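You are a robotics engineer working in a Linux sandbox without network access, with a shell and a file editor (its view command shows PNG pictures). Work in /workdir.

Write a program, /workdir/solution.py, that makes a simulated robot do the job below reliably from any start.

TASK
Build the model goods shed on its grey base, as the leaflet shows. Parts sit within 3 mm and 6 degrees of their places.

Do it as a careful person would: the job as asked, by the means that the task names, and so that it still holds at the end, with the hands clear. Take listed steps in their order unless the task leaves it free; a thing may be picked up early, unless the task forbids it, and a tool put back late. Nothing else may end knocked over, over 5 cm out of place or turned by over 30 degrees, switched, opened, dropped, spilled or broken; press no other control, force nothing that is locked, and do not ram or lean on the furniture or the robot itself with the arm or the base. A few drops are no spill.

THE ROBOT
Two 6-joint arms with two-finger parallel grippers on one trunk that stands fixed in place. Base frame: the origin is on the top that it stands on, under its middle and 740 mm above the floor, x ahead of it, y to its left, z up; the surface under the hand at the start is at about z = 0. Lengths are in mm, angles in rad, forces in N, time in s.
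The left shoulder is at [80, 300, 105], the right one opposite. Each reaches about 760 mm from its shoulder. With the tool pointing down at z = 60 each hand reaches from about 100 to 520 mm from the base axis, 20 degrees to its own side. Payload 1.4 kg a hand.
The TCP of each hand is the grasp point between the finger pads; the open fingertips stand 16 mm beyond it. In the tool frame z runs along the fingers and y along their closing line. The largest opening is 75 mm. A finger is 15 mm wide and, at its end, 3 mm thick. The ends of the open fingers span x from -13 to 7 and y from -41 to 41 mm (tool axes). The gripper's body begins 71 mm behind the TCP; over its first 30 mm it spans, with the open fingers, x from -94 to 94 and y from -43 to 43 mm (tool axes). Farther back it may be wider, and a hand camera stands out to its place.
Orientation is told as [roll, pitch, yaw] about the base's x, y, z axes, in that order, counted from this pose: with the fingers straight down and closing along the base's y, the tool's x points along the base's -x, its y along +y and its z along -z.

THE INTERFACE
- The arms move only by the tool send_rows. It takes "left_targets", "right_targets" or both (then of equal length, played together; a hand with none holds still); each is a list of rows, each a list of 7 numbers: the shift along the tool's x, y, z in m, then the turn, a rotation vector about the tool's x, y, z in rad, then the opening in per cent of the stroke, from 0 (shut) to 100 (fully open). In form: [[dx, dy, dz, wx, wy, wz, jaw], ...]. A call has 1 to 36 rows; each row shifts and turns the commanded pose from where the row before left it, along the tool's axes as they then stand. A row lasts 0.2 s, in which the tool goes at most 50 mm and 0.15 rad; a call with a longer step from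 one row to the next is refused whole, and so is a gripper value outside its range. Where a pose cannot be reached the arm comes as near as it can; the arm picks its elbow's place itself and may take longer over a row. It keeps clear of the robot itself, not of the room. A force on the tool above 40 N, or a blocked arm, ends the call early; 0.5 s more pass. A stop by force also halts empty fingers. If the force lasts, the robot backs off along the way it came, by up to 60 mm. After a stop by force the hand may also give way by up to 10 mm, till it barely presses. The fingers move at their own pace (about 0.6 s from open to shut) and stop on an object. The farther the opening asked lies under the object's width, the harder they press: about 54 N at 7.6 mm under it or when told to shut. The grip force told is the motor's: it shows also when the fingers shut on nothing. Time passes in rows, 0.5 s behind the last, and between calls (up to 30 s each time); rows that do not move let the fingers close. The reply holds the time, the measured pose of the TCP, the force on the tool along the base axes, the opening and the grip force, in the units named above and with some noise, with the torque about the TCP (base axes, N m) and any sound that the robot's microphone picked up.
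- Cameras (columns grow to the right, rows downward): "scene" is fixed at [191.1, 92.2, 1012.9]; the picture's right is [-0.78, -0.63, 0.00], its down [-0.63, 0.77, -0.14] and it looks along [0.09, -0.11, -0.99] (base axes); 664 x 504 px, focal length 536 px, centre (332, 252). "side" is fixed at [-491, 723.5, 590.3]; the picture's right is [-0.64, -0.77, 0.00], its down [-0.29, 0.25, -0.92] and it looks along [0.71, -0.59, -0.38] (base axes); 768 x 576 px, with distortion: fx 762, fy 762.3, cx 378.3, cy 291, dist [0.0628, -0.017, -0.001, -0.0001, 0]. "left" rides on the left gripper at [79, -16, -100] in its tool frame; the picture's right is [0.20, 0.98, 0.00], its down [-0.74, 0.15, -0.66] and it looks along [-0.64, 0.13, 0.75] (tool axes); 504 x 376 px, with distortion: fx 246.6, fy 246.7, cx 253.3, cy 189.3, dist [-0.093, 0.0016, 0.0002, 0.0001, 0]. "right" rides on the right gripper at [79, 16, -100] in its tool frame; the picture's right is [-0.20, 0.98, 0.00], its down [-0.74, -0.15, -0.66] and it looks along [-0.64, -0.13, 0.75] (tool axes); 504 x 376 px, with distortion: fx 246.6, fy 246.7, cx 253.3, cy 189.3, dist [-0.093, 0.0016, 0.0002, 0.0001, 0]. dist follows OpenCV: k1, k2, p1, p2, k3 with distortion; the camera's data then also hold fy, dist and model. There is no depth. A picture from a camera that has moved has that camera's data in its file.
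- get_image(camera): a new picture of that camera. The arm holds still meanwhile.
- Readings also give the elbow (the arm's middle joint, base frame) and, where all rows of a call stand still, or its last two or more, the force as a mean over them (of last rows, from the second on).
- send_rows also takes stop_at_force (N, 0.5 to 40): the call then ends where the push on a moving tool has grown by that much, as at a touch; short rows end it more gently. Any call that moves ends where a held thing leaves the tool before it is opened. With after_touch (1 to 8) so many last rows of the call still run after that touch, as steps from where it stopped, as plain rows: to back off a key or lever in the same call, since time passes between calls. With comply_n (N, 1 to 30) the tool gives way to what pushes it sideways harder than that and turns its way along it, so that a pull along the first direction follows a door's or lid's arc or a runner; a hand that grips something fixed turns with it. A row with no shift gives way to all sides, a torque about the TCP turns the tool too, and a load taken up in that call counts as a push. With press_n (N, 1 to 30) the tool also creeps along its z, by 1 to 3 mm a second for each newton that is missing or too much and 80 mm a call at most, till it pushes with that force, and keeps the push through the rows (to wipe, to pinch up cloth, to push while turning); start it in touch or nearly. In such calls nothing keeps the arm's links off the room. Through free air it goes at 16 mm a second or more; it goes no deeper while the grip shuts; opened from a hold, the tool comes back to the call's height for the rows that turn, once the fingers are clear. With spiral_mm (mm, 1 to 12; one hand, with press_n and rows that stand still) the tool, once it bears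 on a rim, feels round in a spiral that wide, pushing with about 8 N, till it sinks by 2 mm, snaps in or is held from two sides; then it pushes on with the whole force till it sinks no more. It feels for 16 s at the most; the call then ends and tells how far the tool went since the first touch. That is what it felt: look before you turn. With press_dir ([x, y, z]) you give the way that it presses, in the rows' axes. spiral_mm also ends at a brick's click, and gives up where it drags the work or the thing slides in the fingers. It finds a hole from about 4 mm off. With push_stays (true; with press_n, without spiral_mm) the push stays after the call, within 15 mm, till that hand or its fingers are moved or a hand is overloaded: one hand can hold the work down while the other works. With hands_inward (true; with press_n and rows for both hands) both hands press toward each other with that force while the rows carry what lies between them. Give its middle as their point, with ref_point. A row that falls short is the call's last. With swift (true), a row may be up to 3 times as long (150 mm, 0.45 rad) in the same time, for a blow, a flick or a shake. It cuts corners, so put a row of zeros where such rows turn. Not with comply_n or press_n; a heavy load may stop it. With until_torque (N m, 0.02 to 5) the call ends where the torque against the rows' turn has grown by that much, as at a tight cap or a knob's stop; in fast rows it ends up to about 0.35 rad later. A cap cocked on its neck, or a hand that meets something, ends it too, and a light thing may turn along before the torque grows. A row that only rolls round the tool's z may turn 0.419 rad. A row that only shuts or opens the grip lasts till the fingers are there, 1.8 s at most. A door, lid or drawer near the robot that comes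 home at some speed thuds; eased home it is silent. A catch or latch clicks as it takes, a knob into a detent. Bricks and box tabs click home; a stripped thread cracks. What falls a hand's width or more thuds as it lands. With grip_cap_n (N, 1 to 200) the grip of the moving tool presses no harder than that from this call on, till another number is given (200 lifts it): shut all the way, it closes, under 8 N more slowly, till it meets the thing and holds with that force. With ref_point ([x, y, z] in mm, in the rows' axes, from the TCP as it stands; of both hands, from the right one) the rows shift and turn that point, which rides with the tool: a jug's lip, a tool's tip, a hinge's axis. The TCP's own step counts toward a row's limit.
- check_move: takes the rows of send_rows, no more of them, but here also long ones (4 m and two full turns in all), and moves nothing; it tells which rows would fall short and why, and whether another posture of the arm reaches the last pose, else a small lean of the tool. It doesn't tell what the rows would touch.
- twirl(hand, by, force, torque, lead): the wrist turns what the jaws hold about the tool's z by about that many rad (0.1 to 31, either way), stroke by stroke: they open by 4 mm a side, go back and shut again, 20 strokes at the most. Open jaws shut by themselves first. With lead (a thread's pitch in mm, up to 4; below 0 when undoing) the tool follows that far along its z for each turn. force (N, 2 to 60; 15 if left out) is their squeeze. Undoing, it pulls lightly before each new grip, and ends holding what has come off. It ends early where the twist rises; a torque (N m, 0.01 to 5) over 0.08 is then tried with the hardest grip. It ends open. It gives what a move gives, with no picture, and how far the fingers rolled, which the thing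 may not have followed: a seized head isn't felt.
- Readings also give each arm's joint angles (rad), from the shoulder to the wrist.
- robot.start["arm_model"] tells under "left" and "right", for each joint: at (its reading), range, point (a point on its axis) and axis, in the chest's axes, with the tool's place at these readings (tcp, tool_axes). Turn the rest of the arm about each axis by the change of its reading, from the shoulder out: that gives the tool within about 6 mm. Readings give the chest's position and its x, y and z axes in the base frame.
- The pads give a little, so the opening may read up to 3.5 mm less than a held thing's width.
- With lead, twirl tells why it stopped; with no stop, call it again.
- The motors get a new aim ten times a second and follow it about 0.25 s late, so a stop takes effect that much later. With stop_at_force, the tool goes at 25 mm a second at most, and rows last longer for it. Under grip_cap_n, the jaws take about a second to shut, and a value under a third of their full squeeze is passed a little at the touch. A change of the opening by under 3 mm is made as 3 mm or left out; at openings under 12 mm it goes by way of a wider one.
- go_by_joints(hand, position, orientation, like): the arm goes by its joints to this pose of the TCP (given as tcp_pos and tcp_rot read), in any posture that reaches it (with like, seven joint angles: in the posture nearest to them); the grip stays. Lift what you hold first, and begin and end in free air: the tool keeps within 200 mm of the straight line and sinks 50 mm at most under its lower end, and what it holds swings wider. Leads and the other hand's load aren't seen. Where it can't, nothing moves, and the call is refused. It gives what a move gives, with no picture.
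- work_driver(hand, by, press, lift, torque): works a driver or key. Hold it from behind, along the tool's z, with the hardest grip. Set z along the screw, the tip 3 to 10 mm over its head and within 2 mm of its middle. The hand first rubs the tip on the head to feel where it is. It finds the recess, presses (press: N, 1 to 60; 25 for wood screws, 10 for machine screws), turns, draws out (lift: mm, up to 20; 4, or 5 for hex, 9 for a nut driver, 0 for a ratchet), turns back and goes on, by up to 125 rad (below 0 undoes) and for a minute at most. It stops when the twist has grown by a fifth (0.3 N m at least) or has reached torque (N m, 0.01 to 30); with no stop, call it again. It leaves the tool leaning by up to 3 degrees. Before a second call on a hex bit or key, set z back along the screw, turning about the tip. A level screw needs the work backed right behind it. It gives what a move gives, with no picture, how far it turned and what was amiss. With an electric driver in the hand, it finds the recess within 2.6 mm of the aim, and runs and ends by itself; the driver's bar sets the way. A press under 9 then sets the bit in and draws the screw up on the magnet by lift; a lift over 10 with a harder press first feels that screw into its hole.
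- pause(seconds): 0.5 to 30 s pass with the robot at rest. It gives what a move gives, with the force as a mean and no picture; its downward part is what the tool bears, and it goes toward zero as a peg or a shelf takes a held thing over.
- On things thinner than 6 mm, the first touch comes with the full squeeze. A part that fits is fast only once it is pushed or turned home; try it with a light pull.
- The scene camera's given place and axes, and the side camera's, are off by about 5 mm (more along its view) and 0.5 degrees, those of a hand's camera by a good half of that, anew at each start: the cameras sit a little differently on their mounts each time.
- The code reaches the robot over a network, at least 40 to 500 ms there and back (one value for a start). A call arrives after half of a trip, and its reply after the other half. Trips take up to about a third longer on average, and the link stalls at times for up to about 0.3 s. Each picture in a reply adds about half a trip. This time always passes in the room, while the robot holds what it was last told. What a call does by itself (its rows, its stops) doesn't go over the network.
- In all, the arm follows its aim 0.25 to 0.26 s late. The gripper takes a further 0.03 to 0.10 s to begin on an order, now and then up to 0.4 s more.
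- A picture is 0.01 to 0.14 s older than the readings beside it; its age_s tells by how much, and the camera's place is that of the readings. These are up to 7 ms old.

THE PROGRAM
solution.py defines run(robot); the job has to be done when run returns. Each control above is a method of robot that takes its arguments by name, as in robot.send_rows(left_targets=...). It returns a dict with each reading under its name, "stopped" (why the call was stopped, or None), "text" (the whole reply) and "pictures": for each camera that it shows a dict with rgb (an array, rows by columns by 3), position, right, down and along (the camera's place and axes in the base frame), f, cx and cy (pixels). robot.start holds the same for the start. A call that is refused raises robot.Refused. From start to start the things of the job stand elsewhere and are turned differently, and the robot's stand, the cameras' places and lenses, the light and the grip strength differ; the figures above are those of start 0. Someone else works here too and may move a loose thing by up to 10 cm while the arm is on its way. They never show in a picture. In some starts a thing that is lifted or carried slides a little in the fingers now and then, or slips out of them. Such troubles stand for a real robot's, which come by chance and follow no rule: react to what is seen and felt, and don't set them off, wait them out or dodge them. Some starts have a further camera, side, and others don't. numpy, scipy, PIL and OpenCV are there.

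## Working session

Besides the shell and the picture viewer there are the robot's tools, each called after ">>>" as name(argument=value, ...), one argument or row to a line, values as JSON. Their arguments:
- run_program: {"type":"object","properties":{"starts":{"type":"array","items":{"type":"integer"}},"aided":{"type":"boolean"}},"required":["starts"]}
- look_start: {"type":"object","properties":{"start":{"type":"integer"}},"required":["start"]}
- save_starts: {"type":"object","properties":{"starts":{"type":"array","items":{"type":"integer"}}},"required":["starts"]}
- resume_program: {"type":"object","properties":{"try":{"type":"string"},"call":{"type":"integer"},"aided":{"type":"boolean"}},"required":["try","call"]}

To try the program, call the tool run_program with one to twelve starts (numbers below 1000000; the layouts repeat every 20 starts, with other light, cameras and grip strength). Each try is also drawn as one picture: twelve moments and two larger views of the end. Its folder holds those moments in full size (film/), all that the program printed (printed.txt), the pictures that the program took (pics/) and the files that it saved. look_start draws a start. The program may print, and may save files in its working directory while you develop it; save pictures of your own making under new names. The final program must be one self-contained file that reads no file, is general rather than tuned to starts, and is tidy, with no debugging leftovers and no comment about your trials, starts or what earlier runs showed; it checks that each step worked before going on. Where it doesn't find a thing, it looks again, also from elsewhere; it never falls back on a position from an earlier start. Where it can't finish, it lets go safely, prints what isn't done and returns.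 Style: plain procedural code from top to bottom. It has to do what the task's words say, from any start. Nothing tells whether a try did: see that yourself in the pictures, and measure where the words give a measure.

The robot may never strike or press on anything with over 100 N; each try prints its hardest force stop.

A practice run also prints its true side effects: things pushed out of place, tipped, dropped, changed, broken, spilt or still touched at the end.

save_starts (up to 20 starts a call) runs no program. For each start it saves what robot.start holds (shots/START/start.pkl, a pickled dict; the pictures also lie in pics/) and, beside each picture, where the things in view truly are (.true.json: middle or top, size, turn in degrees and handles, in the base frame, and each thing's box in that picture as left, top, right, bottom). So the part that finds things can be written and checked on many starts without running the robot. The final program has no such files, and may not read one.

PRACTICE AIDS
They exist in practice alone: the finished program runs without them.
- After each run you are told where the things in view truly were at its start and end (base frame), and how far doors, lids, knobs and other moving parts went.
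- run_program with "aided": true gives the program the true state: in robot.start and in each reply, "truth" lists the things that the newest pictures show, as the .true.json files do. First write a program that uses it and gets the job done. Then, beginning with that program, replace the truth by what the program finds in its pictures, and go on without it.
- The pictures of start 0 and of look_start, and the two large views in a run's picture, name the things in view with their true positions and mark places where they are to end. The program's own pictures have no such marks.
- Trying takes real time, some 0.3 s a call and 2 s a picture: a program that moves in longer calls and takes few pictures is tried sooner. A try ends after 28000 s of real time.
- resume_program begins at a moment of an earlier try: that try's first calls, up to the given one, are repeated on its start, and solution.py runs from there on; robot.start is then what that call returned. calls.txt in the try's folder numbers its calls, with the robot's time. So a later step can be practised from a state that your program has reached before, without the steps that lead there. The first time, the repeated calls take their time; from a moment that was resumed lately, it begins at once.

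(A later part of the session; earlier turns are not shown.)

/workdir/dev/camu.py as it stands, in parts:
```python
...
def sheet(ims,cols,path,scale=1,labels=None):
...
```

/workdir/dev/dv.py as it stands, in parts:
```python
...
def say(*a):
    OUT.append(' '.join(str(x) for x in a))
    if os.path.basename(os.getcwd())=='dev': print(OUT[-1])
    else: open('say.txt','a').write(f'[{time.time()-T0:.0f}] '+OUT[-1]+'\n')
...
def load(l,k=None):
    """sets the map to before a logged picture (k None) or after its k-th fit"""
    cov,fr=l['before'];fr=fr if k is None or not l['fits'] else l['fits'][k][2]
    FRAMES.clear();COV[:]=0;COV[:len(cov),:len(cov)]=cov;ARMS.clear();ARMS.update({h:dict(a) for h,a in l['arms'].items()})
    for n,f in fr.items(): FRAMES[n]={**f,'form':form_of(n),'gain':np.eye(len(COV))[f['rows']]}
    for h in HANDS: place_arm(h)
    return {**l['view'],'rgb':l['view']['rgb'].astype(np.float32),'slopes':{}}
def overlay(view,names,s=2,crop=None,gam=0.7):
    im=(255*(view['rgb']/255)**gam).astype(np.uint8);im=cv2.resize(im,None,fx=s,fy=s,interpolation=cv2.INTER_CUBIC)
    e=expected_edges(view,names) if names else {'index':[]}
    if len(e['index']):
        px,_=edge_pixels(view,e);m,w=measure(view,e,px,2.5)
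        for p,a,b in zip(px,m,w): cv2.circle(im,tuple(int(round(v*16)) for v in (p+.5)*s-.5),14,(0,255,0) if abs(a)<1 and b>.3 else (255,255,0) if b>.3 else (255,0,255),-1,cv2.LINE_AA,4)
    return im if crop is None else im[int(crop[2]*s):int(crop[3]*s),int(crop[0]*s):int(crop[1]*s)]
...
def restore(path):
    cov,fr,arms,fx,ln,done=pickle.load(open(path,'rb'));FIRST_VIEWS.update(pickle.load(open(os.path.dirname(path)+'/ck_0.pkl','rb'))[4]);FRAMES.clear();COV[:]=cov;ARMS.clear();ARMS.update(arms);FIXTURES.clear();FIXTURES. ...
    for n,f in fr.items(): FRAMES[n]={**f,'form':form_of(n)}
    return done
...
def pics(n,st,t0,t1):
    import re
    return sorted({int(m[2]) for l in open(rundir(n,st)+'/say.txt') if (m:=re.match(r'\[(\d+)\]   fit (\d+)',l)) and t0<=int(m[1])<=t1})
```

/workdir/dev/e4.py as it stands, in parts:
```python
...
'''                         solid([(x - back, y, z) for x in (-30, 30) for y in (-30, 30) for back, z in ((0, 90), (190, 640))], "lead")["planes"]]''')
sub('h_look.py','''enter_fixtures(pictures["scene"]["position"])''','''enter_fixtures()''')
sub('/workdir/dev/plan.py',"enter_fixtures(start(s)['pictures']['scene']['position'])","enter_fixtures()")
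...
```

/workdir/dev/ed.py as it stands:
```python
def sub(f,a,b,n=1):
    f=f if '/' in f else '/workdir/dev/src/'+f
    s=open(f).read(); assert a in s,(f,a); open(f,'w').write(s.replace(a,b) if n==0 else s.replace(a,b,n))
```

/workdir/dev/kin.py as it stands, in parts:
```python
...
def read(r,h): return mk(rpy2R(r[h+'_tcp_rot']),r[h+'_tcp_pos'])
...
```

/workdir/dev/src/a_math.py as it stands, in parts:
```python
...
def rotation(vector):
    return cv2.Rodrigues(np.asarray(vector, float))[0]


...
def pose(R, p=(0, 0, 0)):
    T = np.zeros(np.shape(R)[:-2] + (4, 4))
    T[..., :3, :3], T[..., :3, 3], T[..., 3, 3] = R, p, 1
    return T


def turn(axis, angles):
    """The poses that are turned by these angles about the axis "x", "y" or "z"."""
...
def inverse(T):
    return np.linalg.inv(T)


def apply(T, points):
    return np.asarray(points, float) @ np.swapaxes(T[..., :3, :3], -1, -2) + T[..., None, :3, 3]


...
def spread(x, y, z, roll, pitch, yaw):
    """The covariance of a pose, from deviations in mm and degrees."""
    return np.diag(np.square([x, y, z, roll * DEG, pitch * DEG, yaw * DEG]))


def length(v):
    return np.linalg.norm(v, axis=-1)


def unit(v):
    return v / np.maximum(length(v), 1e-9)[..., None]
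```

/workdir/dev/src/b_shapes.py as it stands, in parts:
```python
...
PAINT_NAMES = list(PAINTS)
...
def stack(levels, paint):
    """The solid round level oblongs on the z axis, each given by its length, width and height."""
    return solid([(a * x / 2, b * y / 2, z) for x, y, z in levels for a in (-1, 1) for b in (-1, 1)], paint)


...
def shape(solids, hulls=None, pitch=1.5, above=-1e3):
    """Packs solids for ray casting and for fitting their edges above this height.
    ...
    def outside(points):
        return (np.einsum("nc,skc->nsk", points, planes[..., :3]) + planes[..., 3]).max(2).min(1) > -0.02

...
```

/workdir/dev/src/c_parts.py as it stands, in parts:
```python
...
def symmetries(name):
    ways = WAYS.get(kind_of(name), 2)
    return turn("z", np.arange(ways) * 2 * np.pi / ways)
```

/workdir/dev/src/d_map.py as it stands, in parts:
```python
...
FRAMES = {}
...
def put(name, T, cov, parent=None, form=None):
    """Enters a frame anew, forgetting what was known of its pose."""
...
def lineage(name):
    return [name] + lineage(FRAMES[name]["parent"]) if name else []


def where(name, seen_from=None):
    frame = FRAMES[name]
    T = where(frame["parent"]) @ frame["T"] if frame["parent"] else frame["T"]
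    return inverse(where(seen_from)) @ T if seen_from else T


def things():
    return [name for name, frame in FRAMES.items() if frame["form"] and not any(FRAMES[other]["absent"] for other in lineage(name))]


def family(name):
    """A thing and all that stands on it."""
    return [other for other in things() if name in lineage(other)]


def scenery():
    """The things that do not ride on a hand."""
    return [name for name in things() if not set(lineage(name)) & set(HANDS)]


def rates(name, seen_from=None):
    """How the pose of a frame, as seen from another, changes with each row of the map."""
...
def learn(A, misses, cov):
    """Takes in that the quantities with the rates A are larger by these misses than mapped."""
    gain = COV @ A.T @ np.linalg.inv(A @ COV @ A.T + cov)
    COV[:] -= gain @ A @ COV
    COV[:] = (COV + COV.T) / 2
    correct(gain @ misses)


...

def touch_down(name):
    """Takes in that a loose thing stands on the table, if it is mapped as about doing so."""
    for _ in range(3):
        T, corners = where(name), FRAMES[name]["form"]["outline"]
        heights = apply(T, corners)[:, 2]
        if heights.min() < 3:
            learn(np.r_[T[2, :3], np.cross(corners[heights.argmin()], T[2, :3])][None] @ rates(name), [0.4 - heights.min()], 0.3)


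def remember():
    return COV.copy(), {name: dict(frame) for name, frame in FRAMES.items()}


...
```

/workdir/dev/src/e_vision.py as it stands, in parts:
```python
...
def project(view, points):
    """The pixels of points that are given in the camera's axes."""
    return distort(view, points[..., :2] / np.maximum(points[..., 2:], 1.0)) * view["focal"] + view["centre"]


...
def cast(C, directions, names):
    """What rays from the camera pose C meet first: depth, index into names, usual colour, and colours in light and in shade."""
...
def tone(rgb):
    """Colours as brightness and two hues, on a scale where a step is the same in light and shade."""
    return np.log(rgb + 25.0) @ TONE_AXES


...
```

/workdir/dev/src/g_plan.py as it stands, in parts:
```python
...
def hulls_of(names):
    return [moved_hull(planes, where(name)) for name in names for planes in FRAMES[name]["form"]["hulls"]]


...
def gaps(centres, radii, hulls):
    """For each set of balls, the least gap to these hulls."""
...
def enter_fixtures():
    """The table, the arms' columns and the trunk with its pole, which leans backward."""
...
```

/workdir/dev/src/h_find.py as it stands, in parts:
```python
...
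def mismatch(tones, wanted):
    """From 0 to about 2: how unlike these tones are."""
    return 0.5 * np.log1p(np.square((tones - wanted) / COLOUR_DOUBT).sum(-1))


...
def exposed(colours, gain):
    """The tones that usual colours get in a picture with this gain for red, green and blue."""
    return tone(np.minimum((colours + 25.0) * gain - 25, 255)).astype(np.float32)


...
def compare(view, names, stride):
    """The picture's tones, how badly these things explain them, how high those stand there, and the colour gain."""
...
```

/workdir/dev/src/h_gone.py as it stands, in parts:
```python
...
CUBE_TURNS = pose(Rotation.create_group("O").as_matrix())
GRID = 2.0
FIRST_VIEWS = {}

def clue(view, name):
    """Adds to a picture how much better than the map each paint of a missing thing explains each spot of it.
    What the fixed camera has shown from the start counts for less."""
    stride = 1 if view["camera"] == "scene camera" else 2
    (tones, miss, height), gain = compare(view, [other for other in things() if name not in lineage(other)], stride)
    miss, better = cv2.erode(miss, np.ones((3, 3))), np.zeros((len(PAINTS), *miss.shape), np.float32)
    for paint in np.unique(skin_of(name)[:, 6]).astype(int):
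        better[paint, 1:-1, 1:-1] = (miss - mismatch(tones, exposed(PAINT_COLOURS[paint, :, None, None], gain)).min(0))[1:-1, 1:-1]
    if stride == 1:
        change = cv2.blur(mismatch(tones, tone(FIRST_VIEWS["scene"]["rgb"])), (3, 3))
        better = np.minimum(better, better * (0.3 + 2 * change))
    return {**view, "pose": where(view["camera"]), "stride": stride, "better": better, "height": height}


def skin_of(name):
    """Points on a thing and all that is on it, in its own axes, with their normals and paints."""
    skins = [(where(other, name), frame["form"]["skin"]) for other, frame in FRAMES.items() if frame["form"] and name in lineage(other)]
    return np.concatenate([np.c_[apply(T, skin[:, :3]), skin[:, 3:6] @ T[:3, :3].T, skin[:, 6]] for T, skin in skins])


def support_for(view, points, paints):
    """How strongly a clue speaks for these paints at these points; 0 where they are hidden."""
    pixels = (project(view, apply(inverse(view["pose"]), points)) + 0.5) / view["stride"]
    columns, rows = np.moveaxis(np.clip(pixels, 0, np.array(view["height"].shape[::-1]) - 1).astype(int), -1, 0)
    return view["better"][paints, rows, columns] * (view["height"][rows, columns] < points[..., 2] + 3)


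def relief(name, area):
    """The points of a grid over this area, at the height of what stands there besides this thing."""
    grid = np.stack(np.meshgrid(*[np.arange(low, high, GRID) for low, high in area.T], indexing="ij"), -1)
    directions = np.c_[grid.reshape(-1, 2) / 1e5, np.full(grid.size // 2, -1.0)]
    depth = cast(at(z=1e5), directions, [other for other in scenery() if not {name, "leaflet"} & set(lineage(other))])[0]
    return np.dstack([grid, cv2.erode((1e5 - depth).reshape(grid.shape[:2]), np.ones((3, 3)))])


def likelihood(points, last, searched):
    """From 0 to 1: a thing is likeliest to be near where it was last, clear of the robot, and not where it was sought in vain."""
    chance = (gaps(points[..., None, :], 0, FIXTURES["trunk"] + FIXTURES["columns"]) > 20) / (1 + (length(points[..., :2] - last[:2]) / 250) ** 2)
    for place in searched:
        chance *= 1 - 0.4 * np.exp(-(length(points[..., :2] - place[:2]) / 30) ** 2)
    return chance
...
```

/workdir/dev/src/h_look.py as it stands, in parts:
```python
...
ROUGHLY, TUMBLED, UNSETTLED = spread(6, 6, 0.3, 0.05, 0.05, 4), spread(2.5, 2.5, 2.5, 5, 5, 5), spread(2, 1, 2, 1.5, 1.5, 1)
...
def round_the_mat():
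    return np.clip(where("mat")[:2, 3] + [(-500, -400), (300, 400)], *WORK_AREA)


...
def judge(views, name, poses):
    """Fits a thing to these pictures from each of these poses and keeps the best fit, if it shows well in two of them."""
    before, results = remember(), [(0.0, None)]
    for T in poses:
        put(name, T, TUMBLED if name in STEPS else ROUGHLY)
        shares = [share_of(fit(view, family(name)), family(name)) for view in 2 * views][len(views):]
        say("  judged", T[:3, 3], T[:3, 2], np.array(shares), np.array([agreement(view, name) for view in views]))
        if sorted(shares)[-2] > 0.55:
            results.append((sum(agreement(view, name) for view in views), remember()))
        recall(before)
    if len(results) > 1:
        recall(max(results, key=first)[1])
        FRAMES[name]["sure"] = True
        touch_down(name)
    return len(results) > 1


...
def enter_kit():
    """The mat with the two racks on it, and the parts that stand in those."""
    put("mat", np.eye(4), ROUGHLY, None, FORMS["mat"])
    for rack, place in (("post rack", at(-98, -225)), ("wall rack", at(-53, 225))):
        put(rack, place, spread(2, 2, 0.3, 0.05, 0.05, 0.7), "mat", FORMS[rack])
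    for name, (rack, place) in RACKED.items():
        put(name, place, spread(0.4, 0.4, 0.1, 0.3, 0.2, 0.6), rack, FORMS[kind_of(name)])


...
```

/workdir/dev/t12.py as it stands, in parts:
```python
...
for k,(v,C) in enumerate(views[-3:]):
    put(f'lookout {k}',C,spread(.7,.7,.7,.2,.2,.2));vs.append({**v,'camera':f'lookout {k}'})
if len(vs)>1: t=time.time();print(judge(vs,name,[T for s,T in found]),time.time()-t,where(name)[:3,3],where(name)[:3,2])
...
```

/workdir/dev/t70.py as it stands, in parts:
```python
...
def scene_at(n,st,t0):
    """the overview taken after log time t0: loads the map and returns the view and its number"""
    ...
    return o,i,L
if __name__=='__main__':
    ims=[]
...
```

View /workdir/v/a.png

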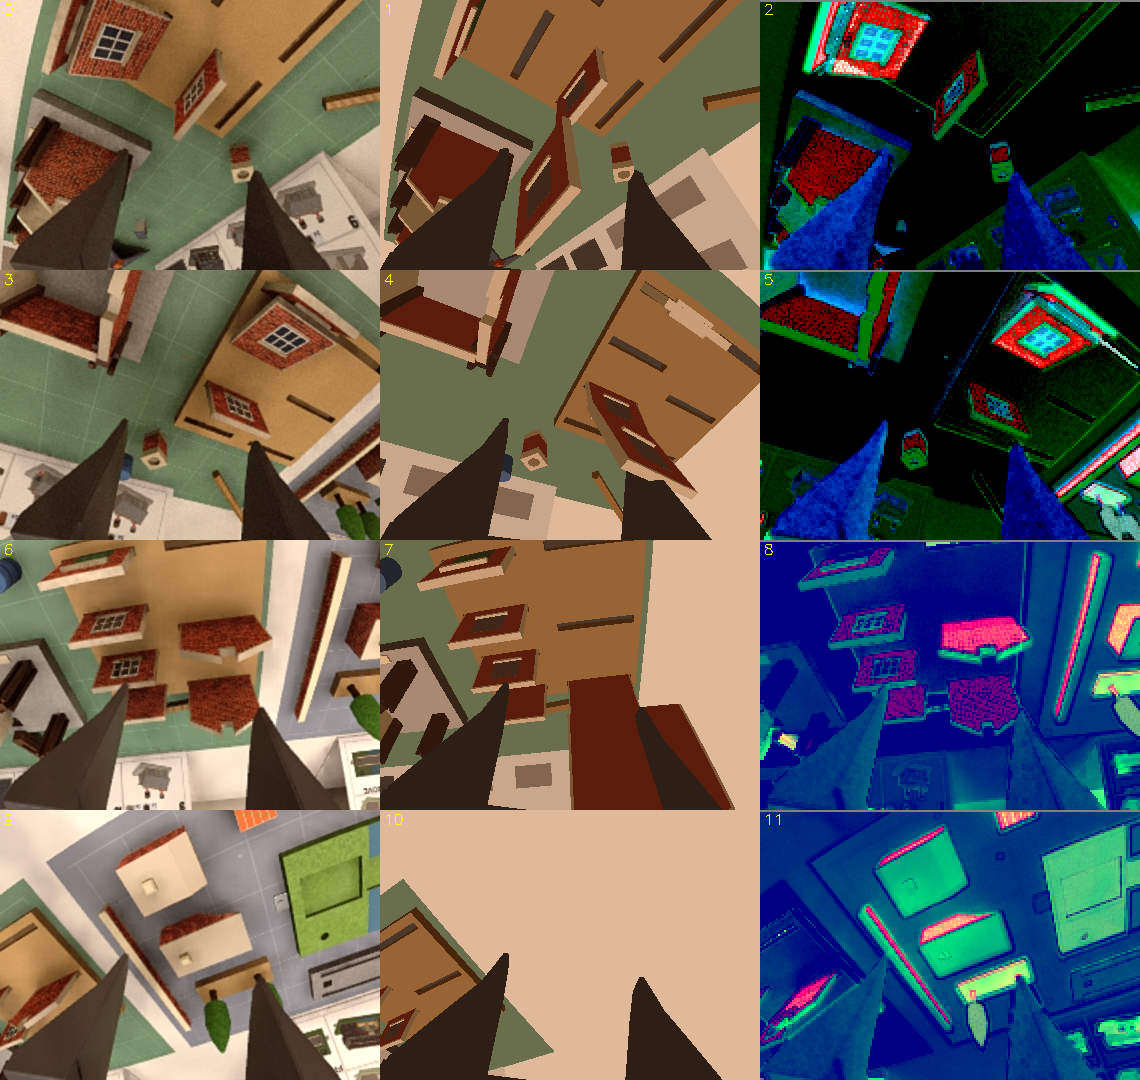

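```bash
cd /workdir/dev; cp -r src src_041; cat > e5.py <<'E'
from ed import sub
import re
s=open('src/h_gone.py').read()
s=s[:s.index('def clue(')]+'''def clue(view, name):
    """Adds to a picture how much better than the map each paint of a missing thing explains each spot of it, both
    sharply and broadly. What the fixed camera has shown from the start counts for less."""
    stride = 1 if view["camera"] == "scene camera" else 2
    (tones, miss, height), gain = compare(view, [other for other in things() if name not in lineage(other)], stride)
    miss, (sharp, broad) = cv2.erode(miss, np.ones((3, 3))), np.zeros((2, len(PAINTS), *miss.shape), np.float32)
    change = cv2.blur(mismatch(tones, tone(FIRST_VIEWS["scene"]["rgb"])), (3, 3)) if stride == 1 else np.ones_like(miss)
    for paint in np.unique(skin_of(name)[:, 6]).astype(int):
        better = miss - mismatch(tones, exposed(PAINT_COLOURS[paint, :, None, None], gain)).min(0)
        better = np.minimum(better, better * (0.3 + 2 * change))
        sharp[paint, 1:-1, 1:-1] = np.maximum(better, -0.5)[1:-1, 1:-1]
        broad[paint, 1:-1, 1:-1] = cv2.GaussianBlur(np.maximum(better, -0.15), (0, 0), 1.5)[1:-1, 1:-1]
    return {**view, "pose": where(view["camera"]), "stride": stride, "sharp": sharp, "broad": broad, "height": height,
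            "changed": cv2.dilate(np.clip(4 * change - 0.4, 0, 1), np.ones((15, 15)))}


def skin_of(name):
    """Points on a thing and all that is on it, in its own axes, with their normals and paints."""
    skins = [(where(other, name), frame["form"]["skin"]) for other, frame in FRAMES.items() if frame["form"] and name in lineage(other)]
    return np.concatenate([np.c_[apply(T, skin[:, :3]), skin[:, 3:6] @ T[:3, :3].T, skin[:, 6]] for T, skin in skins])


def squares_of(view, points):
    """The rows and columns at which a clue shows these points."""
    pixels = (project(view, apply(inverse(view["pose"]), points)) + 0.5) / view["stride"]
    return tuple(np.moveaxis(np.clip(pixels[..., ::-1], 0, np.array(view["height"].shape) - 1).astype(int), -1, 0))


def support_for(view, points, paints, manner):
    """How strongly a clue speaks for these paints at these points; 0 where they are hidden."""
    rows, columns = squares_of(view, points)
    return view[manner][paints, rows, columns] * (view["height"][rows, columns] < points[..., 2] + 3)


def relief(name, area):
    """The points of a grid over this area, at the height of what stands there besides this thing."""
    grid = np.stack(np.meshgrid(*[np.arange(low, high, GRID) for low, high in area.T], indexing="ij"), -1)
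    directions = np.c_[grid.reshape(-1, 2) / 1e5, np.full(grid.size // 2, -1.0)]
    depth = cast(at(z=1e5), directions, [other for other in scenery() if not {name, "leaflet"} & set(lineage(other))])[0]
    return np.dstack([grid, cv2.erode((1e5 - depth).reshape(grid.shape[:2]), np.ones((3, 3)))])


def likelihood(points, above, last, searched):
    """From 0 to 1: a thing is likeliest to be near where it was last, clear of the robot,
    where the view from above has changed, and not where it was sought in vain."""
    chance = (gaps(points[..., None, :], 0, FIXTURES["trunk"] + FIXTURES["columns"]) > 20) / (1 + (length(points[..., :2] - last[:2]) / 250) ** 2)
    chance *= 0.25 + 0.75 * above["changed"][squares_of(above, points)]
    for place in searched:
        chance *= 1 - 0.3 * np.exp(-(length(points[..., :2] - place[:2]) / 30) ** 2)
    return chance


def resting_poses(clues, name, area, last, searched):
    """The few poses, with scores and the best first, in which a thing lies in this area so that it explains the clues."""
    ground, skin = relief(name, area), RANDOM.permutation(skin_of(name))[:300]
    middle, size = skin[:, :3].mean(0), length(np.ptp(skin[:, :3], axis=0))
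    freedom = np.array([0, 0, 0, 1, 1, 0]) * (name in STEPS) + (1, 1, 1, 0, 0, 1)
    turns = CUBE_TURNS[(CUBE_TURNS[:, 2, 2] > 0.5) | (name in STEPS)]

    def lay(poses, count, manner):
        """Lets poses of the thing's middle down onto the ground, or a little into what stands there, and scores them by so many points."""
        points = apply(poses, skin[:count, :3] - middle)
        cells = np.clip((points[..., :2] - area[0]) / GRID + 0.5, 0, np.array(ground.shape[:2]) - 1).astype(int)
        lift = (ground[cells[..., 0], cells[..., 1], 2] - points[..., 2]).max(-1)
        lift = np.maximum(lift - np.clip(lift, 0, 0.2 * size), -points[..., 2].min(-1))
        points[..., 2] += lift[..., None]
        poses[..., 2, 3] += lift
        normals, total = skin[:count, 3:6] @ np.swapaxes(poses[..., :3, :3], -1, -2), 0
        for view in clues:
            facing = np.maximum((normals * unit(view["pose"][:3, 3] - points)).sum(-1), 0)
            total += 4 * (facing * support_for(view, points, skin[:count, 6].astype(int), manner)).mean(-1)
        return total * likelihood(poses[..., :3, 3], clues[0], last, searched)

    def shaken(poses, width):
        steps = RANDOM.normal(0, width, (len(poses), 6)) * RANDOM.random((len(poses), 1)) * (RANDOM.random((len(poses), 6)) < 0.6) * freedom
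        return pose(Rotation.from_rotvec(steps[:, 3:] / 2).as_matrix() @ poses[:, :3, :3], poses[:, :3, 3] + steps[:, :3] * size / 8)

    def climb(poses, widths, count, manner):
        for width in widths:
            tries = shaken(np.repeat(poses, 24, axis=0), width).reshape(-1, 24, 4, 4)
            tries[:, 0] = poses
            scores = lay(tries, count, manner)
            poses = tries[np.arange(len(tries)), scores.argmax(1)]
        order = np.argsort(-scores.max(1))
        return poses[order], scores.max(1)[order]

    spots = ground.reshape(-1, 3) + np.outer((0.05, 0.17, 0.3, 0.42), (0, 0, size))[:, None]
    heat = sum(support_for(view, spots, np.unique(skin[:, 6]).astype(int)[:, None, None], "broad").max(0) for view in clues)
    heat = np.array([cv2.GaussianBlur(level.reshape(ground.shape[:2]), (0, 0), size / 12 / GRID).ravel() for level in np.maximum(heat, 1e-3)])
    heat = (heat * likelihood(spots, clues[0], last, searched)).ravel() ** 4
    spots = RANDOM.choice(spots.reshape(-1, 3), 10000, p=heat / heat.sum())
    poses = shaken(at(*spots.T, RANDOM.uniform(-np.pi, np.pi, len(spots))) @ RANDOM.choice(turns, len(spots)), 1.2)
    poses, _ = climb(poses[np.argsort(-lay(poses, 80, "broad"))[:60]], (1, 1, 1, 0.7, 0.7, 0.7, 0.5, 0.5), 120, "broad")
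    poses, scores = climb(np.concatenate([poses[:12], poses[0] @ turns]), np.repeat((0.7, 0.5, 0.35, 0.2, 0.1), 3), 300, "sharp")
    found = []
    for score, T in zip(scores, poses @ at(*-middle)):
        if all(np.trace((inverse(other) @ T @ symmetries(name)).T).max() < 3.5 for _, other in found):
            found.append((score, T))
    return found[:4]


def touch_down(name):
    """Takes in that a loose thing that is mapped about on the table stands on it, and on a face unless something props it."""
    T, corners = where(name), FRAMES[name]["form"]["outline"]
    middle, tilt = apply(T, skin_of(name)[:, :3]).mean(0), np.zeros(3)
    spokes = apply(T, corners) - middle
    if middle[2] + spokes[:, 2].min() > 4:
        return
    for width in (0.1, 0.06, 0.03, 0.01, 0.003):
        tries = tilt + RANDOM.uniform(-width, width, (60, 3)) * (2, 2, 0)
        tilt = tries[(Rotation.from_rotvec(tries).as_matrix()[:, 2] @ spokes.T).min(1).argmax()]
    flat = spokes @ rotation(tilt).T
    if gaps(flat + (*middle[:2], -flat[:, 2].min()), 0, hulls_of(set(scenery()) - {"mat", *family(name)})) > -2:
        learn(T[:2, :3] @ rates(name)[3:], tilt[:2], np.eye(2) * (0.5 * DEG) ** 2)
    T = where(name)
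    lowest = corners[apply(T, corners)[:, 2].argmin()]
    learn(np.r_[T[2, :3], np.cross(lowest, T[2, :3])][None] @ rates(name), 0.4 - apply(T, [lowest])[:, 2], 0.2)
'''
open('src/h_gone.py','w').write(s)
s=open('src/d_map.py').read();a=s.index('def touch_down');b=s.index('def remember');open('src/d_map.py','w').write(s[:a]+s[b:])
sub('h_look.py','''        put(name, T, TUMBLED if name in STEPS else ROUGHLY)
''','''        put(name, T, TUMBLED if name in STEPS else ROUGHLY)
        touch_down(name)
''')
sub('h_look.py','''        FRAMES[name]["sure"] = True
        touch_down(name)
''','''        FRAMES[name]["sure"] = True
''')
E
PYTHONPATH=. python e5.py; cat > t85.py <<'E'
"""offline locate test on logged episodes"""
from t70 import *
import dv,re
dv.say=lambda *a:None
def episodes():
    out=[]
    for d in sorted(glob.glob('/workdir/runs/0*/say.txt')):
        n=int(d.split('/')[-2][:3]);st=d.split('/')[-2].split('start')[1]
        if n<int(os.environ.get('FROM',33)) or not os.path.exists(d[:-7]+'ck_0.pkl'): continue
        t0=None;prev=0
        for l in open(d):
            m=re.match(r'\[(\d+)\] +(\w+) ?(.*)',l)
            if not m: continue
            if m[2]=='found' and t0 is None: t0=prev
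            if m[2]=='fit' and re.match(r'\d',m[3]) : prev=int(m[1])
            if m[2]=='locate' and t0 is not None:
                out.append((n,st,t0,int(m[1]),m[3].split(' ->')[0],'True' in l));t0=None
    return out
def dist(name,A,B):
    P=FRAMES[name]['form']['outline'];return min(length(apply(A@S,P)-apply(B,P)).mean() for S in symmetries(name))
def test(n,st,t0,t1,name,ok,most=4):
    v,i,L=scene_at(n,st,t0);enter_fixtures();j1=max(pics(n,st,t0,t1));truth=None
    if ok: load(L[j1+1]);truth=where(name)
    load(L[i]);last=where(name) if ok is not None else None;load(L[i]);FRAMES[name]['absent']=True
    last=LASTS.get((st,t0),last)
    clues=[clue(v,name)];views=[];out=[];t=time.time();keep=[]
    for j in range(i,min(j1,i+most)+1):
        if j>i:
            if L[j]['hand']=='scene': break
            v=load(L[j],0 if L[j]['fits'] else None);FRAMES[name]['absent']=True
            cam=where(v['camera']);clues.append(clue(v,name));keep.append((v,cam))
        found=resting_poses(clues,name,round_the_mat(),last[:3,3],[])
        out.append(f'{found[0][0]:.2f}:'+(f'{dist(name,found[0][1],truth):.0f}/{min(dist(name,T,truth) for _,T in found):.0f}' if ok else f'{found[0][1][:3,3].round()}{found[0][1][:3,2].round(1)}'))
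        if len(keep)>1:
            views=[]
            for k,(v,cam) in enumerate(keep[-3:]):
                put(f'lookout {k}',cam,spread(.5,.5,.5,.1,.1,.1));views.append({**v,'camera':f'lookout {k}'})
            FRAMES[name].update(T=found[0][1],absent=False)
            if judge(views,name,[T for s,T in found if s>.6*found[0][0]]):
                out.append('JUDGED '+(f'{dist(name,where(name),truth):.1f}' if ok else '')+f' {where(name)[:3,3].round()} {where(name)[2,:3]}');break
    print(n,st,t0,name,*out,f'{time.time()-t:.0f}s',flush=True)
LASTS={}
if __name__=='__main__':
    E=episodes()
    if len(sys.argv)<2: print(list(enumerate(E)))
    for k in map(int,sys.argv[1:]):
        try: test(*E[k])
        except Exception as e: print(E[k],repr(e))
E
OMP_NUM_THREADS=1 python t85.py
```

```text
[(0, (40, '20000', 264, 330, 'post 2', True)), (1, (40, '20000', 351, 401, 'post 2', True)), (2, (40, '20002', 273, 340, 'post 2', True)), (3, (40, '20002', 577, 652, 'post 6', True)), (4, (40, '20002', 1206, 1261, 'chimney', True)), (5, (40, '20003', 657, 687, 'gable 2', True)), (6, (40, '20003', 1232, 1284, 'window 1', True)), (7, (40, '20003', 1310, 1348, 'window 1', True)), (8, (40, '20003', 1496, 1530, 'window 1', True)), (9, (40, '20003', 1727, 1793, 'window 1', True)), (10, (40, '20003', 1996, 2039, 'window 1', True)), (11, (40, '20003', 2436, 2487, 'window 1', True)), (12, (40, '20004', 262, 321, 'post 2', True)), (13, (40, '20005', 613, 659, 'plain', True)), (14, (40, '20005', 746, 901, 'door', True)), (15, (40, '20005', 1436, 1492, 'barrel', True)), (16, (40, '20009', 689, 858, 'window 1', False)), (17, (40, '20014', 650, 695, 'gable 2', True)), (18, (40, '20014', 990, 1047, 'door', True)), (19, (40, '20014', 1397, 1433, 'chimney', True)), (20, (40, '20015', 646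, 795, 'gable 1', False))]
```

```bash
cd /workdir/dev; export OMP_NUM_THREADS=1; (python t85.py 16 20 12 0 2 3 4 5 6 > /tmp/a.txt 2>&1 &) ; python t85.py 7 8 13 14 15 17 18 19 9 > /tmp/b.txt 2>&1; sleep 15; cat /tmp/a.txt /tmp/b.txt | sed 's/  */ /g' | cut -c1-230
```

```text
40 20009 689 window 1 0.05:[295. 137. 44.][-0.5 -0.4 0.7] 0.14:[286. 127. 68.][ 0. 0.1 -1. ] 0.08:[267. 107. 21.][0.3 0.6 0.7] 0.10:[272. 121. 6.][0.1 0.2 1. ] 0.03:[248. 129. 63.][ 0.8 0. -0.7] 16s
40 20015 646 gable 1 0.07:[328. 222. 53.][ 0.1 1. -0.2] 0.15:[326. 227. 7.][ 0.1 1. -0. ] 0.15:[336. 304. 26.][-0.2 -0.8 0.6] 0.19:[340. 277. 3.][-0.2 -0. 1. ] JUDGED [336. 277. 3.] [ 0.06 -0.16 0.98] 12s
40 20004 262 post 2 0.39:59/8 1.04:59/6 1.96:58/5 JUDGED 58.5 [ 367. -178. 8.] [-0. -1. 0.] 7s
40 20000 264 post 2 0.52:9/9 1.39:7/7 2.14:58/5 JUDGED 58.4 [ 349. -315. 11.] [-0.88 0.47 -0.02] 7s
40 20002 273 post 2 0.40:25/25 1.30:13/13 2.03:10/10 3.09:59/7 JUDGED 6.5 [ 306. -254. 9.] [-0.03 -1. -0. ] 11s
40 20002 577 post 6 0.43:253/252 0.78:39/39 0.55:58/6 JUDGED 58.4 [ 231. -322. 75.] [ 0.29 -0. -0.96] 7s
40 20002 1206 chimney 0.19:274/274 0.38:2/2 0.66:2/2 JUDGED 1.9 [102. -36. 11.] [-1. 0. 0.01] 6s
40 20003 657 gable 2 0.69:67/3 2.23:7/7 2.65:7/7 7s
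40 20003 1310 window 1 0.45:46/16 1.05:45/4 1.72:45/7 JUDGED 5.7 [368. 17. 8.] [ 0.04 1. -0.03] 8s
40 20003 1496 window 1 0.21:4/4 0.84:6/6 1.37:2/2 JUDGED 2.1 [451. -81. 5.] [ 0. 1. -0.] 8s
40 20005 613 plain 0.14:45/24 0.15:44/8 0.37:15/15 7s
40 20005 746 door 0.32:13/13 0.58:8/8 0.43:6/6 JUDGED 4.0 [291. 63. 6.] [-0. 1. 0.] 7s
40 20005 1436 barrel 0.76:31/7 1.41:7/7 1.98:31/2 JUDGED 3.2 [ 417. -332. 14.] [ 0.38 -0.92 0. ] 7s
40 20014 650 gable 2 0.35:10/10 1.34:17/17 2.03:66/16 7s
40 20014 990 door 0.34:9/9 0.56:3/3 1.12:4/4 JUDGED 2.1 [219. 54. 6.] [ 0. -1. 0.] 6s
40 20014 1397 chimney 0.51:40/6 1.43:2/2 1.80:1/1 JUDGED 0.9 [211. -32. 11.] [-1. 0. 0.02] 7s
40 20003 1727 window 1 0.26:12/12 0.77:6/6 1.27:3/3 JUDGED 44.9 [459. -20. 6.] [ 0. -1. -0.] 7s
```

```bash
cd /workdir/dev; export OMP_NUM_THREADS=1; sed -i 's/spread(.5,.5,.5,.1,.1,.1))/spread(2,2,2,.4,.4,.4))/' t85.py; cat > t86.py <<'E'
from t85 import *
name='window 1';v,i,L=scene_at(40,'20009',689);load(L[i]);FRAMES[name]['absent']=True;clues=[clue(v,name)];views=[]
for j in (i+1,i+2,i+3):
    v=load(L[j],0 if L[j]['fits'] else None);FRAMES[name]['absent']=True;clues.append(clue(v,name));views.append((v,where(v['camera'])))
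vs=[]
for k,(v,c) in enumerate(views[:2]): put(f'lookout {k}',c,spread(1,1,1,.2,.2,.2));vs.append({**v,'camera':f'lookout {k}'})
dv.say=print
W=where('wall rack');print(W[:3,3])
judge(vs,name,[W@at(x,y,14,np.pi/2)@turn('x',-a*DEG) for x,a,y in ((-32,37,-48),(-38,37,-48),(-28,45,-48),(-32,30,-42),(-32,37,-54))])
T=where(name);print(T[:3,3],T[:3,2],where(name,'wall rack')[:3,3])
sk=skin_of(name);P=apply(T,sk[:,:3]);N=sk[:,3:6]@T[:3,:3].T
for c in clues:
    f=np.maximum((N*unit(c['pose'][:3,3]-P)).sum(1),0);s=support_for(c,P,sk[:,6].astype(int),'sharp');print(4*(f*s).mean(),{PAINT_NAMES[int(p)]:(round(f[sk[:,6]==p].sum()/len(f),3),round(np.average(s[sk[:,6]==p],weights=f[sk[:,6]==p]+1e-6),2)) for p in np.unique(sk[:,6])})
print(likelihood(P.mean(0)[None],clues[0],np.array([333.,102,90]),[]))
FRAMES[name]['absent']=False
sheet([overlay(v,[name,'door'],1.6,(60,440,0,250)) for v in vs],2,'/workdir/v/a.png',1)
E
python t86.py | grep -v fit; grep -n "skin" src/b_shapes.py
```

```text
[326.44 177.1    0.29]
  judged [294.41 129.11  14.23] [-0.6 -0.   0.8] [0.48 0.63] [0.65 0.61]
  judged [288.41 129.11  14.23] [-0.6 -0.   0.8] [0.56 0.51] [0.47 0.51]
  judged [298.41 129.11  14.23] [-0.71 -0.    0.71] [0.56 0.65] [0.61 0.6 ]
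  judged [294.42 135.11  14.24] [-0.5  -0.    0.87] [0.37 0.23] [0.38 0.18]
  judged [294.41 123.11  14.23] [-0.6 -0.   0.8] [0.64 0.36] [0.63 0.35]
[303.85 128.43  11.61] [-0.73 -0.01  0.69] [-22.57 -48.67  11.38]
-0.2643267495224495 {'brick': (np.float64(0.143), np.float64(-0.21)), 'cream': (np.float64(0.175), np.float64(-0.27)), 'pane': (np.float64(0.028), np.float64(0.42))}
0.04036052603438381 {'brick': (np.float64(0.126), np.float64(0.28)), 'cream': (np.float64(0.161), np.float64(-0.23)), 'pane': (np.float64(0.025), np.float64(0.45))}
-0.033839610033667165 {'brick': (np.float64(0.103), np.float64(0.21)), 'cream': (np.float64(0.143), np.float64(-0.26)), 'pane': (np.float64(0.021), np.float64(0.33))}
-0.1488401232475051 {'brick': (np.float64(0.183), np.float64(-0.01)), 'cream': (np.float64(0.196), np.float64(-0.2)), 'pane': (np.float64(0.035), np.float64(0.12))}
[0.95]
125:    strewn, skin = along_edges(solids, pitch), over_faces(solids)
126:    strewn, skin = strewn[outside(strewn[:, :3]) & (strewn[:, 2] > above)], skin[outside(skin[:, :3] + 0.04 * skin[:, 3:6])]
130:    return {"planes": planes, "paints": np.array([s["paint"] for s in solids]), "strewn": strewn, "skin": skin,
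```

View /workdir/v/a.png

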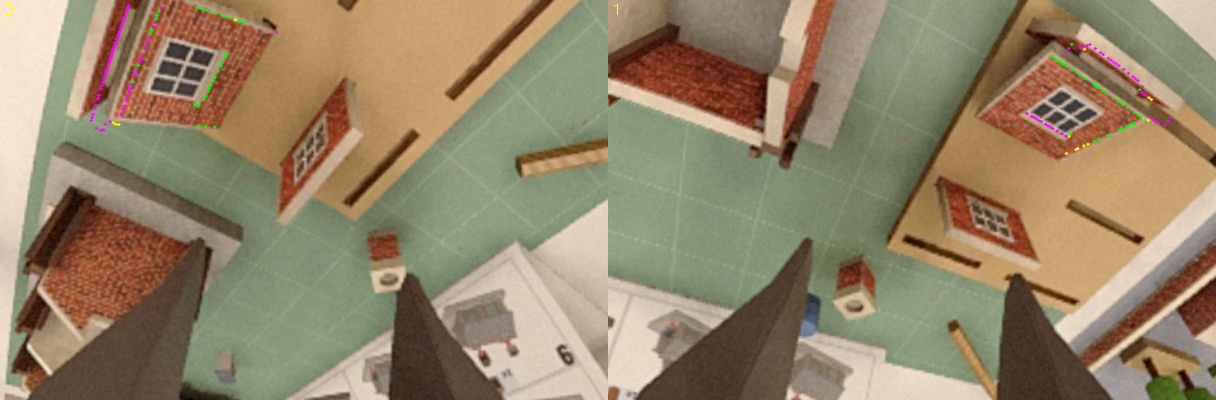

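```bash
cd /workdir/dev; sed -n 1,32p src/b_shapes.py | cut -c1-200; sed -n 98,132p src/b_shapes.py
```

```text
# ---------------------------------------------------------------- solid models

# The usual colour of each paint on a face that looks up, and on an upright face.
PAINTS = {
    "table": ((224, 184, 154), (224, 184, 154)),
    "mat": ((105, 110, 76), (105, 110, 76)),
    "stone": ((170, 137, 114), (54, 37, 22)),
    "hole": ((76, 56, 42), (36, 24, 16)),
    "step": ((222, 175, 129), (120, 85, 55)),
    "rack": ((152, 100, 53), (71, 38, 11)),
    "post": ((58, 31, 19), (48, 23, 12)),
    "brick": ((150, 58, 34), (92, 28, 12)),
    "cream": ((203, 157, 118), (122, 87, 53)),
    "green": ((70, 72, 36), (40, 38, 12)),
    "pane": ((90, 62, 44), (62, 39, 24)),
    "beam": ((148, 93, 46), (80, 45, 15)),
    "slate": ((75, 61, 56), (44, 31, 26)),
    "ridge": ((169, 69, 32), (98, 26, 8)),
    "lead": ((102, 79, 68), (58, 39, 29)),
    "zinc": ((190, 150, 120), (120, 89, 62)),
    "lid": ((88, 72, 68), (60, 46, 42)),
    "flue": ((128, 90, 56), (90, 60, 35)),
    "soot": ((72, 38, 24), (40, 22, 12)),
    "clay": ((203, 104, 55), (107, 36, 7)),
    "blue": ((75, 83, 99), (36, 36, 45)),
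    "paper": ((202, 166, 139), (202, 166, 139)),
    "print": ((132, 101, 79), (132, 101, 79)),
    "ink": ((70, 49, 37), (70, 49, 37)),
    "finger": ((52, 36, 27), (46, 31, 22)),
}
    """Points strewn along the edges of solids, each with its edge's direction and number."""
    strewn = []
    for number, (a, b) in enumerate(edge for s in solids for edge in s["edges"]):
        count = int(length(b - a) / pitch + 0.3)
        strewn += [(*(a + (b - a) * (k + 0.5) / count), *unit(b - a), number) for k in range(count)]
    return np.reshape(strewn, (-1, 7))


def over_faces(solids, count=1500):
    """Points strewn evenly over the faces of solids, each with its face's normal and paint."""
    faces = np.concatenate([s["faces"] for s in solids])
    areas = length(np.cross(faces[:, 3:6] - faces[:, :3], faces[:, 6:9] - faces[:, :3]))
    faces = RANDOM.choice(faces, count, p=areas / areas.sum())
    return np.c_[np.einsum("nk,nkc->nc", RANDOM.dirichlet((1, 1, 1), count), faces[:, :9].reshape(-1, 3, 3)), faces[:, 9:]]


def shape(solids, hulls=None, pitch=1.5, above=-1e3):
    """Packs solids for ray casting and for fitting their edges above this height.
    The hulls are plainer solids to keep clear of."""
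    width = max(len(s["planes"]) for s in solids)
    planes = np.tile([0, 0, 0, -1.0], (len(solids), width, 1))
    for i, s in enumerate(solids):
        planes[i, :len(s["planes"])] = s["planes"]

    def outside(points):
        return (np.einsum("nc,skc->nsk", points, planes[..., :3]) + planes[..., 3]).max(2).min(1) > -0.02

    strewn, skin = along_edges(solids, pitch), over_faces(solids)
    strewn, skin = strewn[outside(strewn[:, :3]) & (strewn[:, 2] > above)], skin[outside(skin[:, :3] + 0.04 * skin[:, 3:6])]
    corners = np.concatenate([s["corners"] for s in solids])
    low, high = corners.min(0), corners.max(0)
    hulls = [box(*zip(low, high), "lead")] if hulls is None else hulls
    return {"planes": planes, "paints": np.array([s["paint"] for s in solids]), "strewn": strewn, "skin": skin,
            "low": low, "high": high, "hulls": [s["fence"] for s in hulls], "pieces": [s["fence"] for s in solids],
            "outline": np.concatenate([along_edges(hulls, 16.0)[:, :3], *(s["corners"] for s in hulls)])}
```

```bash
cd /workdir/dev; export OMP_NUM_THREADS=1; cat > e6.py <<'E'
from ed import sub
sub('b_shapes.py','''    def outside(points):
        return (np.einsum("nc,skc->nsk", points, planes[..., :3]) + planes[..., 3]).max(2).min(1) > -0.02
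''','''    def distance(points):
        return (np.einsum("nc,skc->nsk", points, planes[..., :3]) + planes[..., 3]).max(2).min(1)
''')
sub('b_shapes.py','''    strewn, skin = strewn[outside(strewn[:, :3]) & (strewn[:, 2] > above)], skin[outside(skin[:, :3] + 0.04 * skin[:, 3:6])]
''','''    strewn = strewn[(distance(strewn[:, :3]) > -0.02) & (strewn[:, 2] > above)]
    skin = skin[distance(skin[:, :3] + 0.01 * skin[:, 3:6]) > 0]
''')
s=open('t85.py').read()
s=s.replace("""{where(name)[2,:3]}');break""","""{where(name)[2,:3]}');FRAMES[name]['absent']=False
                for w in views[-2:]:
                    p=project(w,apply(where(name,w['camera']),FRAMES[name]['form']['outline']));r=int(np.ptp(p,axis=0).max()/2+10);p=((p.min(0)+p.max(0))/2).astype(int).clip(r,w['size']-r)
                    cv2.imwrite(f'/tmp/j_{K[0]:02d}_{w["camera"][-1]}.png',cv2.resize(overlay(w,[name],100/r,(p[0]-r,p[0]+r,p[1]-r,p[1]+r)),(200,200))[...,::-1])
                break""").replace("try: test","K=[k]\n        try: test")
open('t85.py','w').write(s)
E
PYTHONPATH=. python e6.py; python -c "
from dv import *
print({k:len(f['skin']) for k,f in FORMS.items()})"
cat > t85.sh <<'E'
export OMP_NUM_THREADS=1; rm -f /tmp/j_*; A=(); B=(); i=0; for k in "$@"; do if ((i++%2)); then A+=($k); else B+=($k); fi; done
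python t85.py ${A[@]} > /tmp/a.txt 2>&1 & python t85.py ${B[@]} > /tmp/b.txt 2>&1; wait
cat /tmp/a.txt /tmp/b.txt | sed 's/  */ /g' | cut -c1-200
python -c "
import glob,cv2
from camu import sheet
f=sorted(glob.glob('/tmp/j_*'));sheet([cv2.imread(x)[...,::-1].copy() for x in f],8,'/workdir/v/a.png',1,[x[7:9] for x in f])"
E
bash t85.sh 16 20 12 0 2 3 4 5 6 7 8 13 14 15 17 18 19 9
```

```text
{'mat': 1500, 'leaflet': 1330, 'base': 746, 'post rack': 766, 'wall rack': 767, 'post': 1314, 'plain': 803, 'window': 739, 'door': 671, 'gable': 736, 'partition': 1434, 'beam': 1500, 'roof': 1250, 'chimney': 1034, 'vent': 897, 'barrel': 1500, 'pot': 1156}
40 20015 646 gable 1 0.11:[337. 272. 2.][-0.2 -0. 1. ] 0.44:[336. 272. 5.][-0.2 0. 1. ] 0.63:[338. 275. 3.][-0.2 -0.1 1. ] JUDGED [336. 273. 2.] [ 0.01 -0.15 0.99] 7s
40 20000 264 post 2 0.50:5/5 1.19:4/4 1.79:2/2 JUDGED 58.5 [ 351. -315. 9.] [-1. 0.04 -0.01] 8s
40 20002 577 post 6 0.42:251/251 0.89:37/37 0.81:53/9 0.62:58/7 JUDGED 58.5 [ 232. -321. 73.] [ 0.07 0.28 -0.96] 12s
40 20003 657 gable 2 0.85:13/13 2.58:3/3 3.68:3/3 JUDGED 1.6 [ 346. -127. 4.] [-0. 1. -0.] 8s
40 20003 1310 window 1 0.39:47/29 0.99:45/10 1.99:45/4 JUDGED 5.1 [368. 18. 7.] [-0.02 -1. -0.04] 8s
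40 20005 613 plain 0.34:46/15 0.25:44/8 0.86:7/7 JUDGED 6.8 [390. 125. 13.] [0. 0. 1.] 7s
40 20005 1436 barrel 0.76:32/8 1.42:31/5 2.22:3/3 JUDGED 31.3 [ 385. -335. 11.] [-1. -0.03 -0.03] 7s
40 20014 990 door 0.29:2/2 0.50:3/3 1.11:4/4 JUDGED 2.3 [220. 55. 6.] [ 0. -1. -0.] 7s
40 20003 1727 window 1 0.20:295/292 0.54:6/6 1.20:5/5 JUDGED 5.1 [474. -62. 5.] [-0. -1. 0.01] 7s
40 20009 689 window 1 0.10:[283. 127. 46.][-0. -0.1 1. ] 0.34:[304. 145. 29.][-0.8 -0.3 0.4] 0.62:[304. 130. 15.][-0.7 -0.1 0.7] JUDGED [306. 130. 15.] [-0.04 0.77 0.64] 7s
40 20004 262 post 2 0.40:59/11 1.14:59/9 1.87:3/3 JUDGED 58.5 [ 367. -177. 8.] [-1. -0. 0.] 7s
40 20002 273 post 2 0.32:13/13 1.36:59/11 2.02:59/9 JUDGED 58.5 [ 302. -325. 8.] [ 0.01 -1. 0.01] 7s
40 20002 1206 chimney 0.26:261/261 0.43:40/5 0.66:40/2 JUDGED 1.7 [101. -35. 11.] [ 1. -0. 0.01] 7s
40 20003 1232 window 1 0.21:48/48 0.45:50/6 0.95:49/10 JUDGED 45.0 [368. 7. 5.] [-0.01 -1. 0.02] 8s
40 20003 1496 window 1 0.17:247/240 0.68:45/4 1.49:4/4 JUDGED 1.8 [451. -81. 5.] [-0. 1. -0.] 8s
40 20005 746 door 0.16:55/28 0.34:14/14 0.18:61/39 0.22:40/40 0.16:3/3 16s
40 20014 650 gable 2 0.57:8/8 1.45:60/6 2.48:59/7 JUDGED 5.9 [351. 254. 26.] [-0.03 0.97 -0.24] 7s
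40 20014 1397 chimney 0.49:40/9 1.23:40/2 2.01:3/3 JUDGED 1.7 [212. -31. 11.] [0.01 1. 0.02] 7s
```

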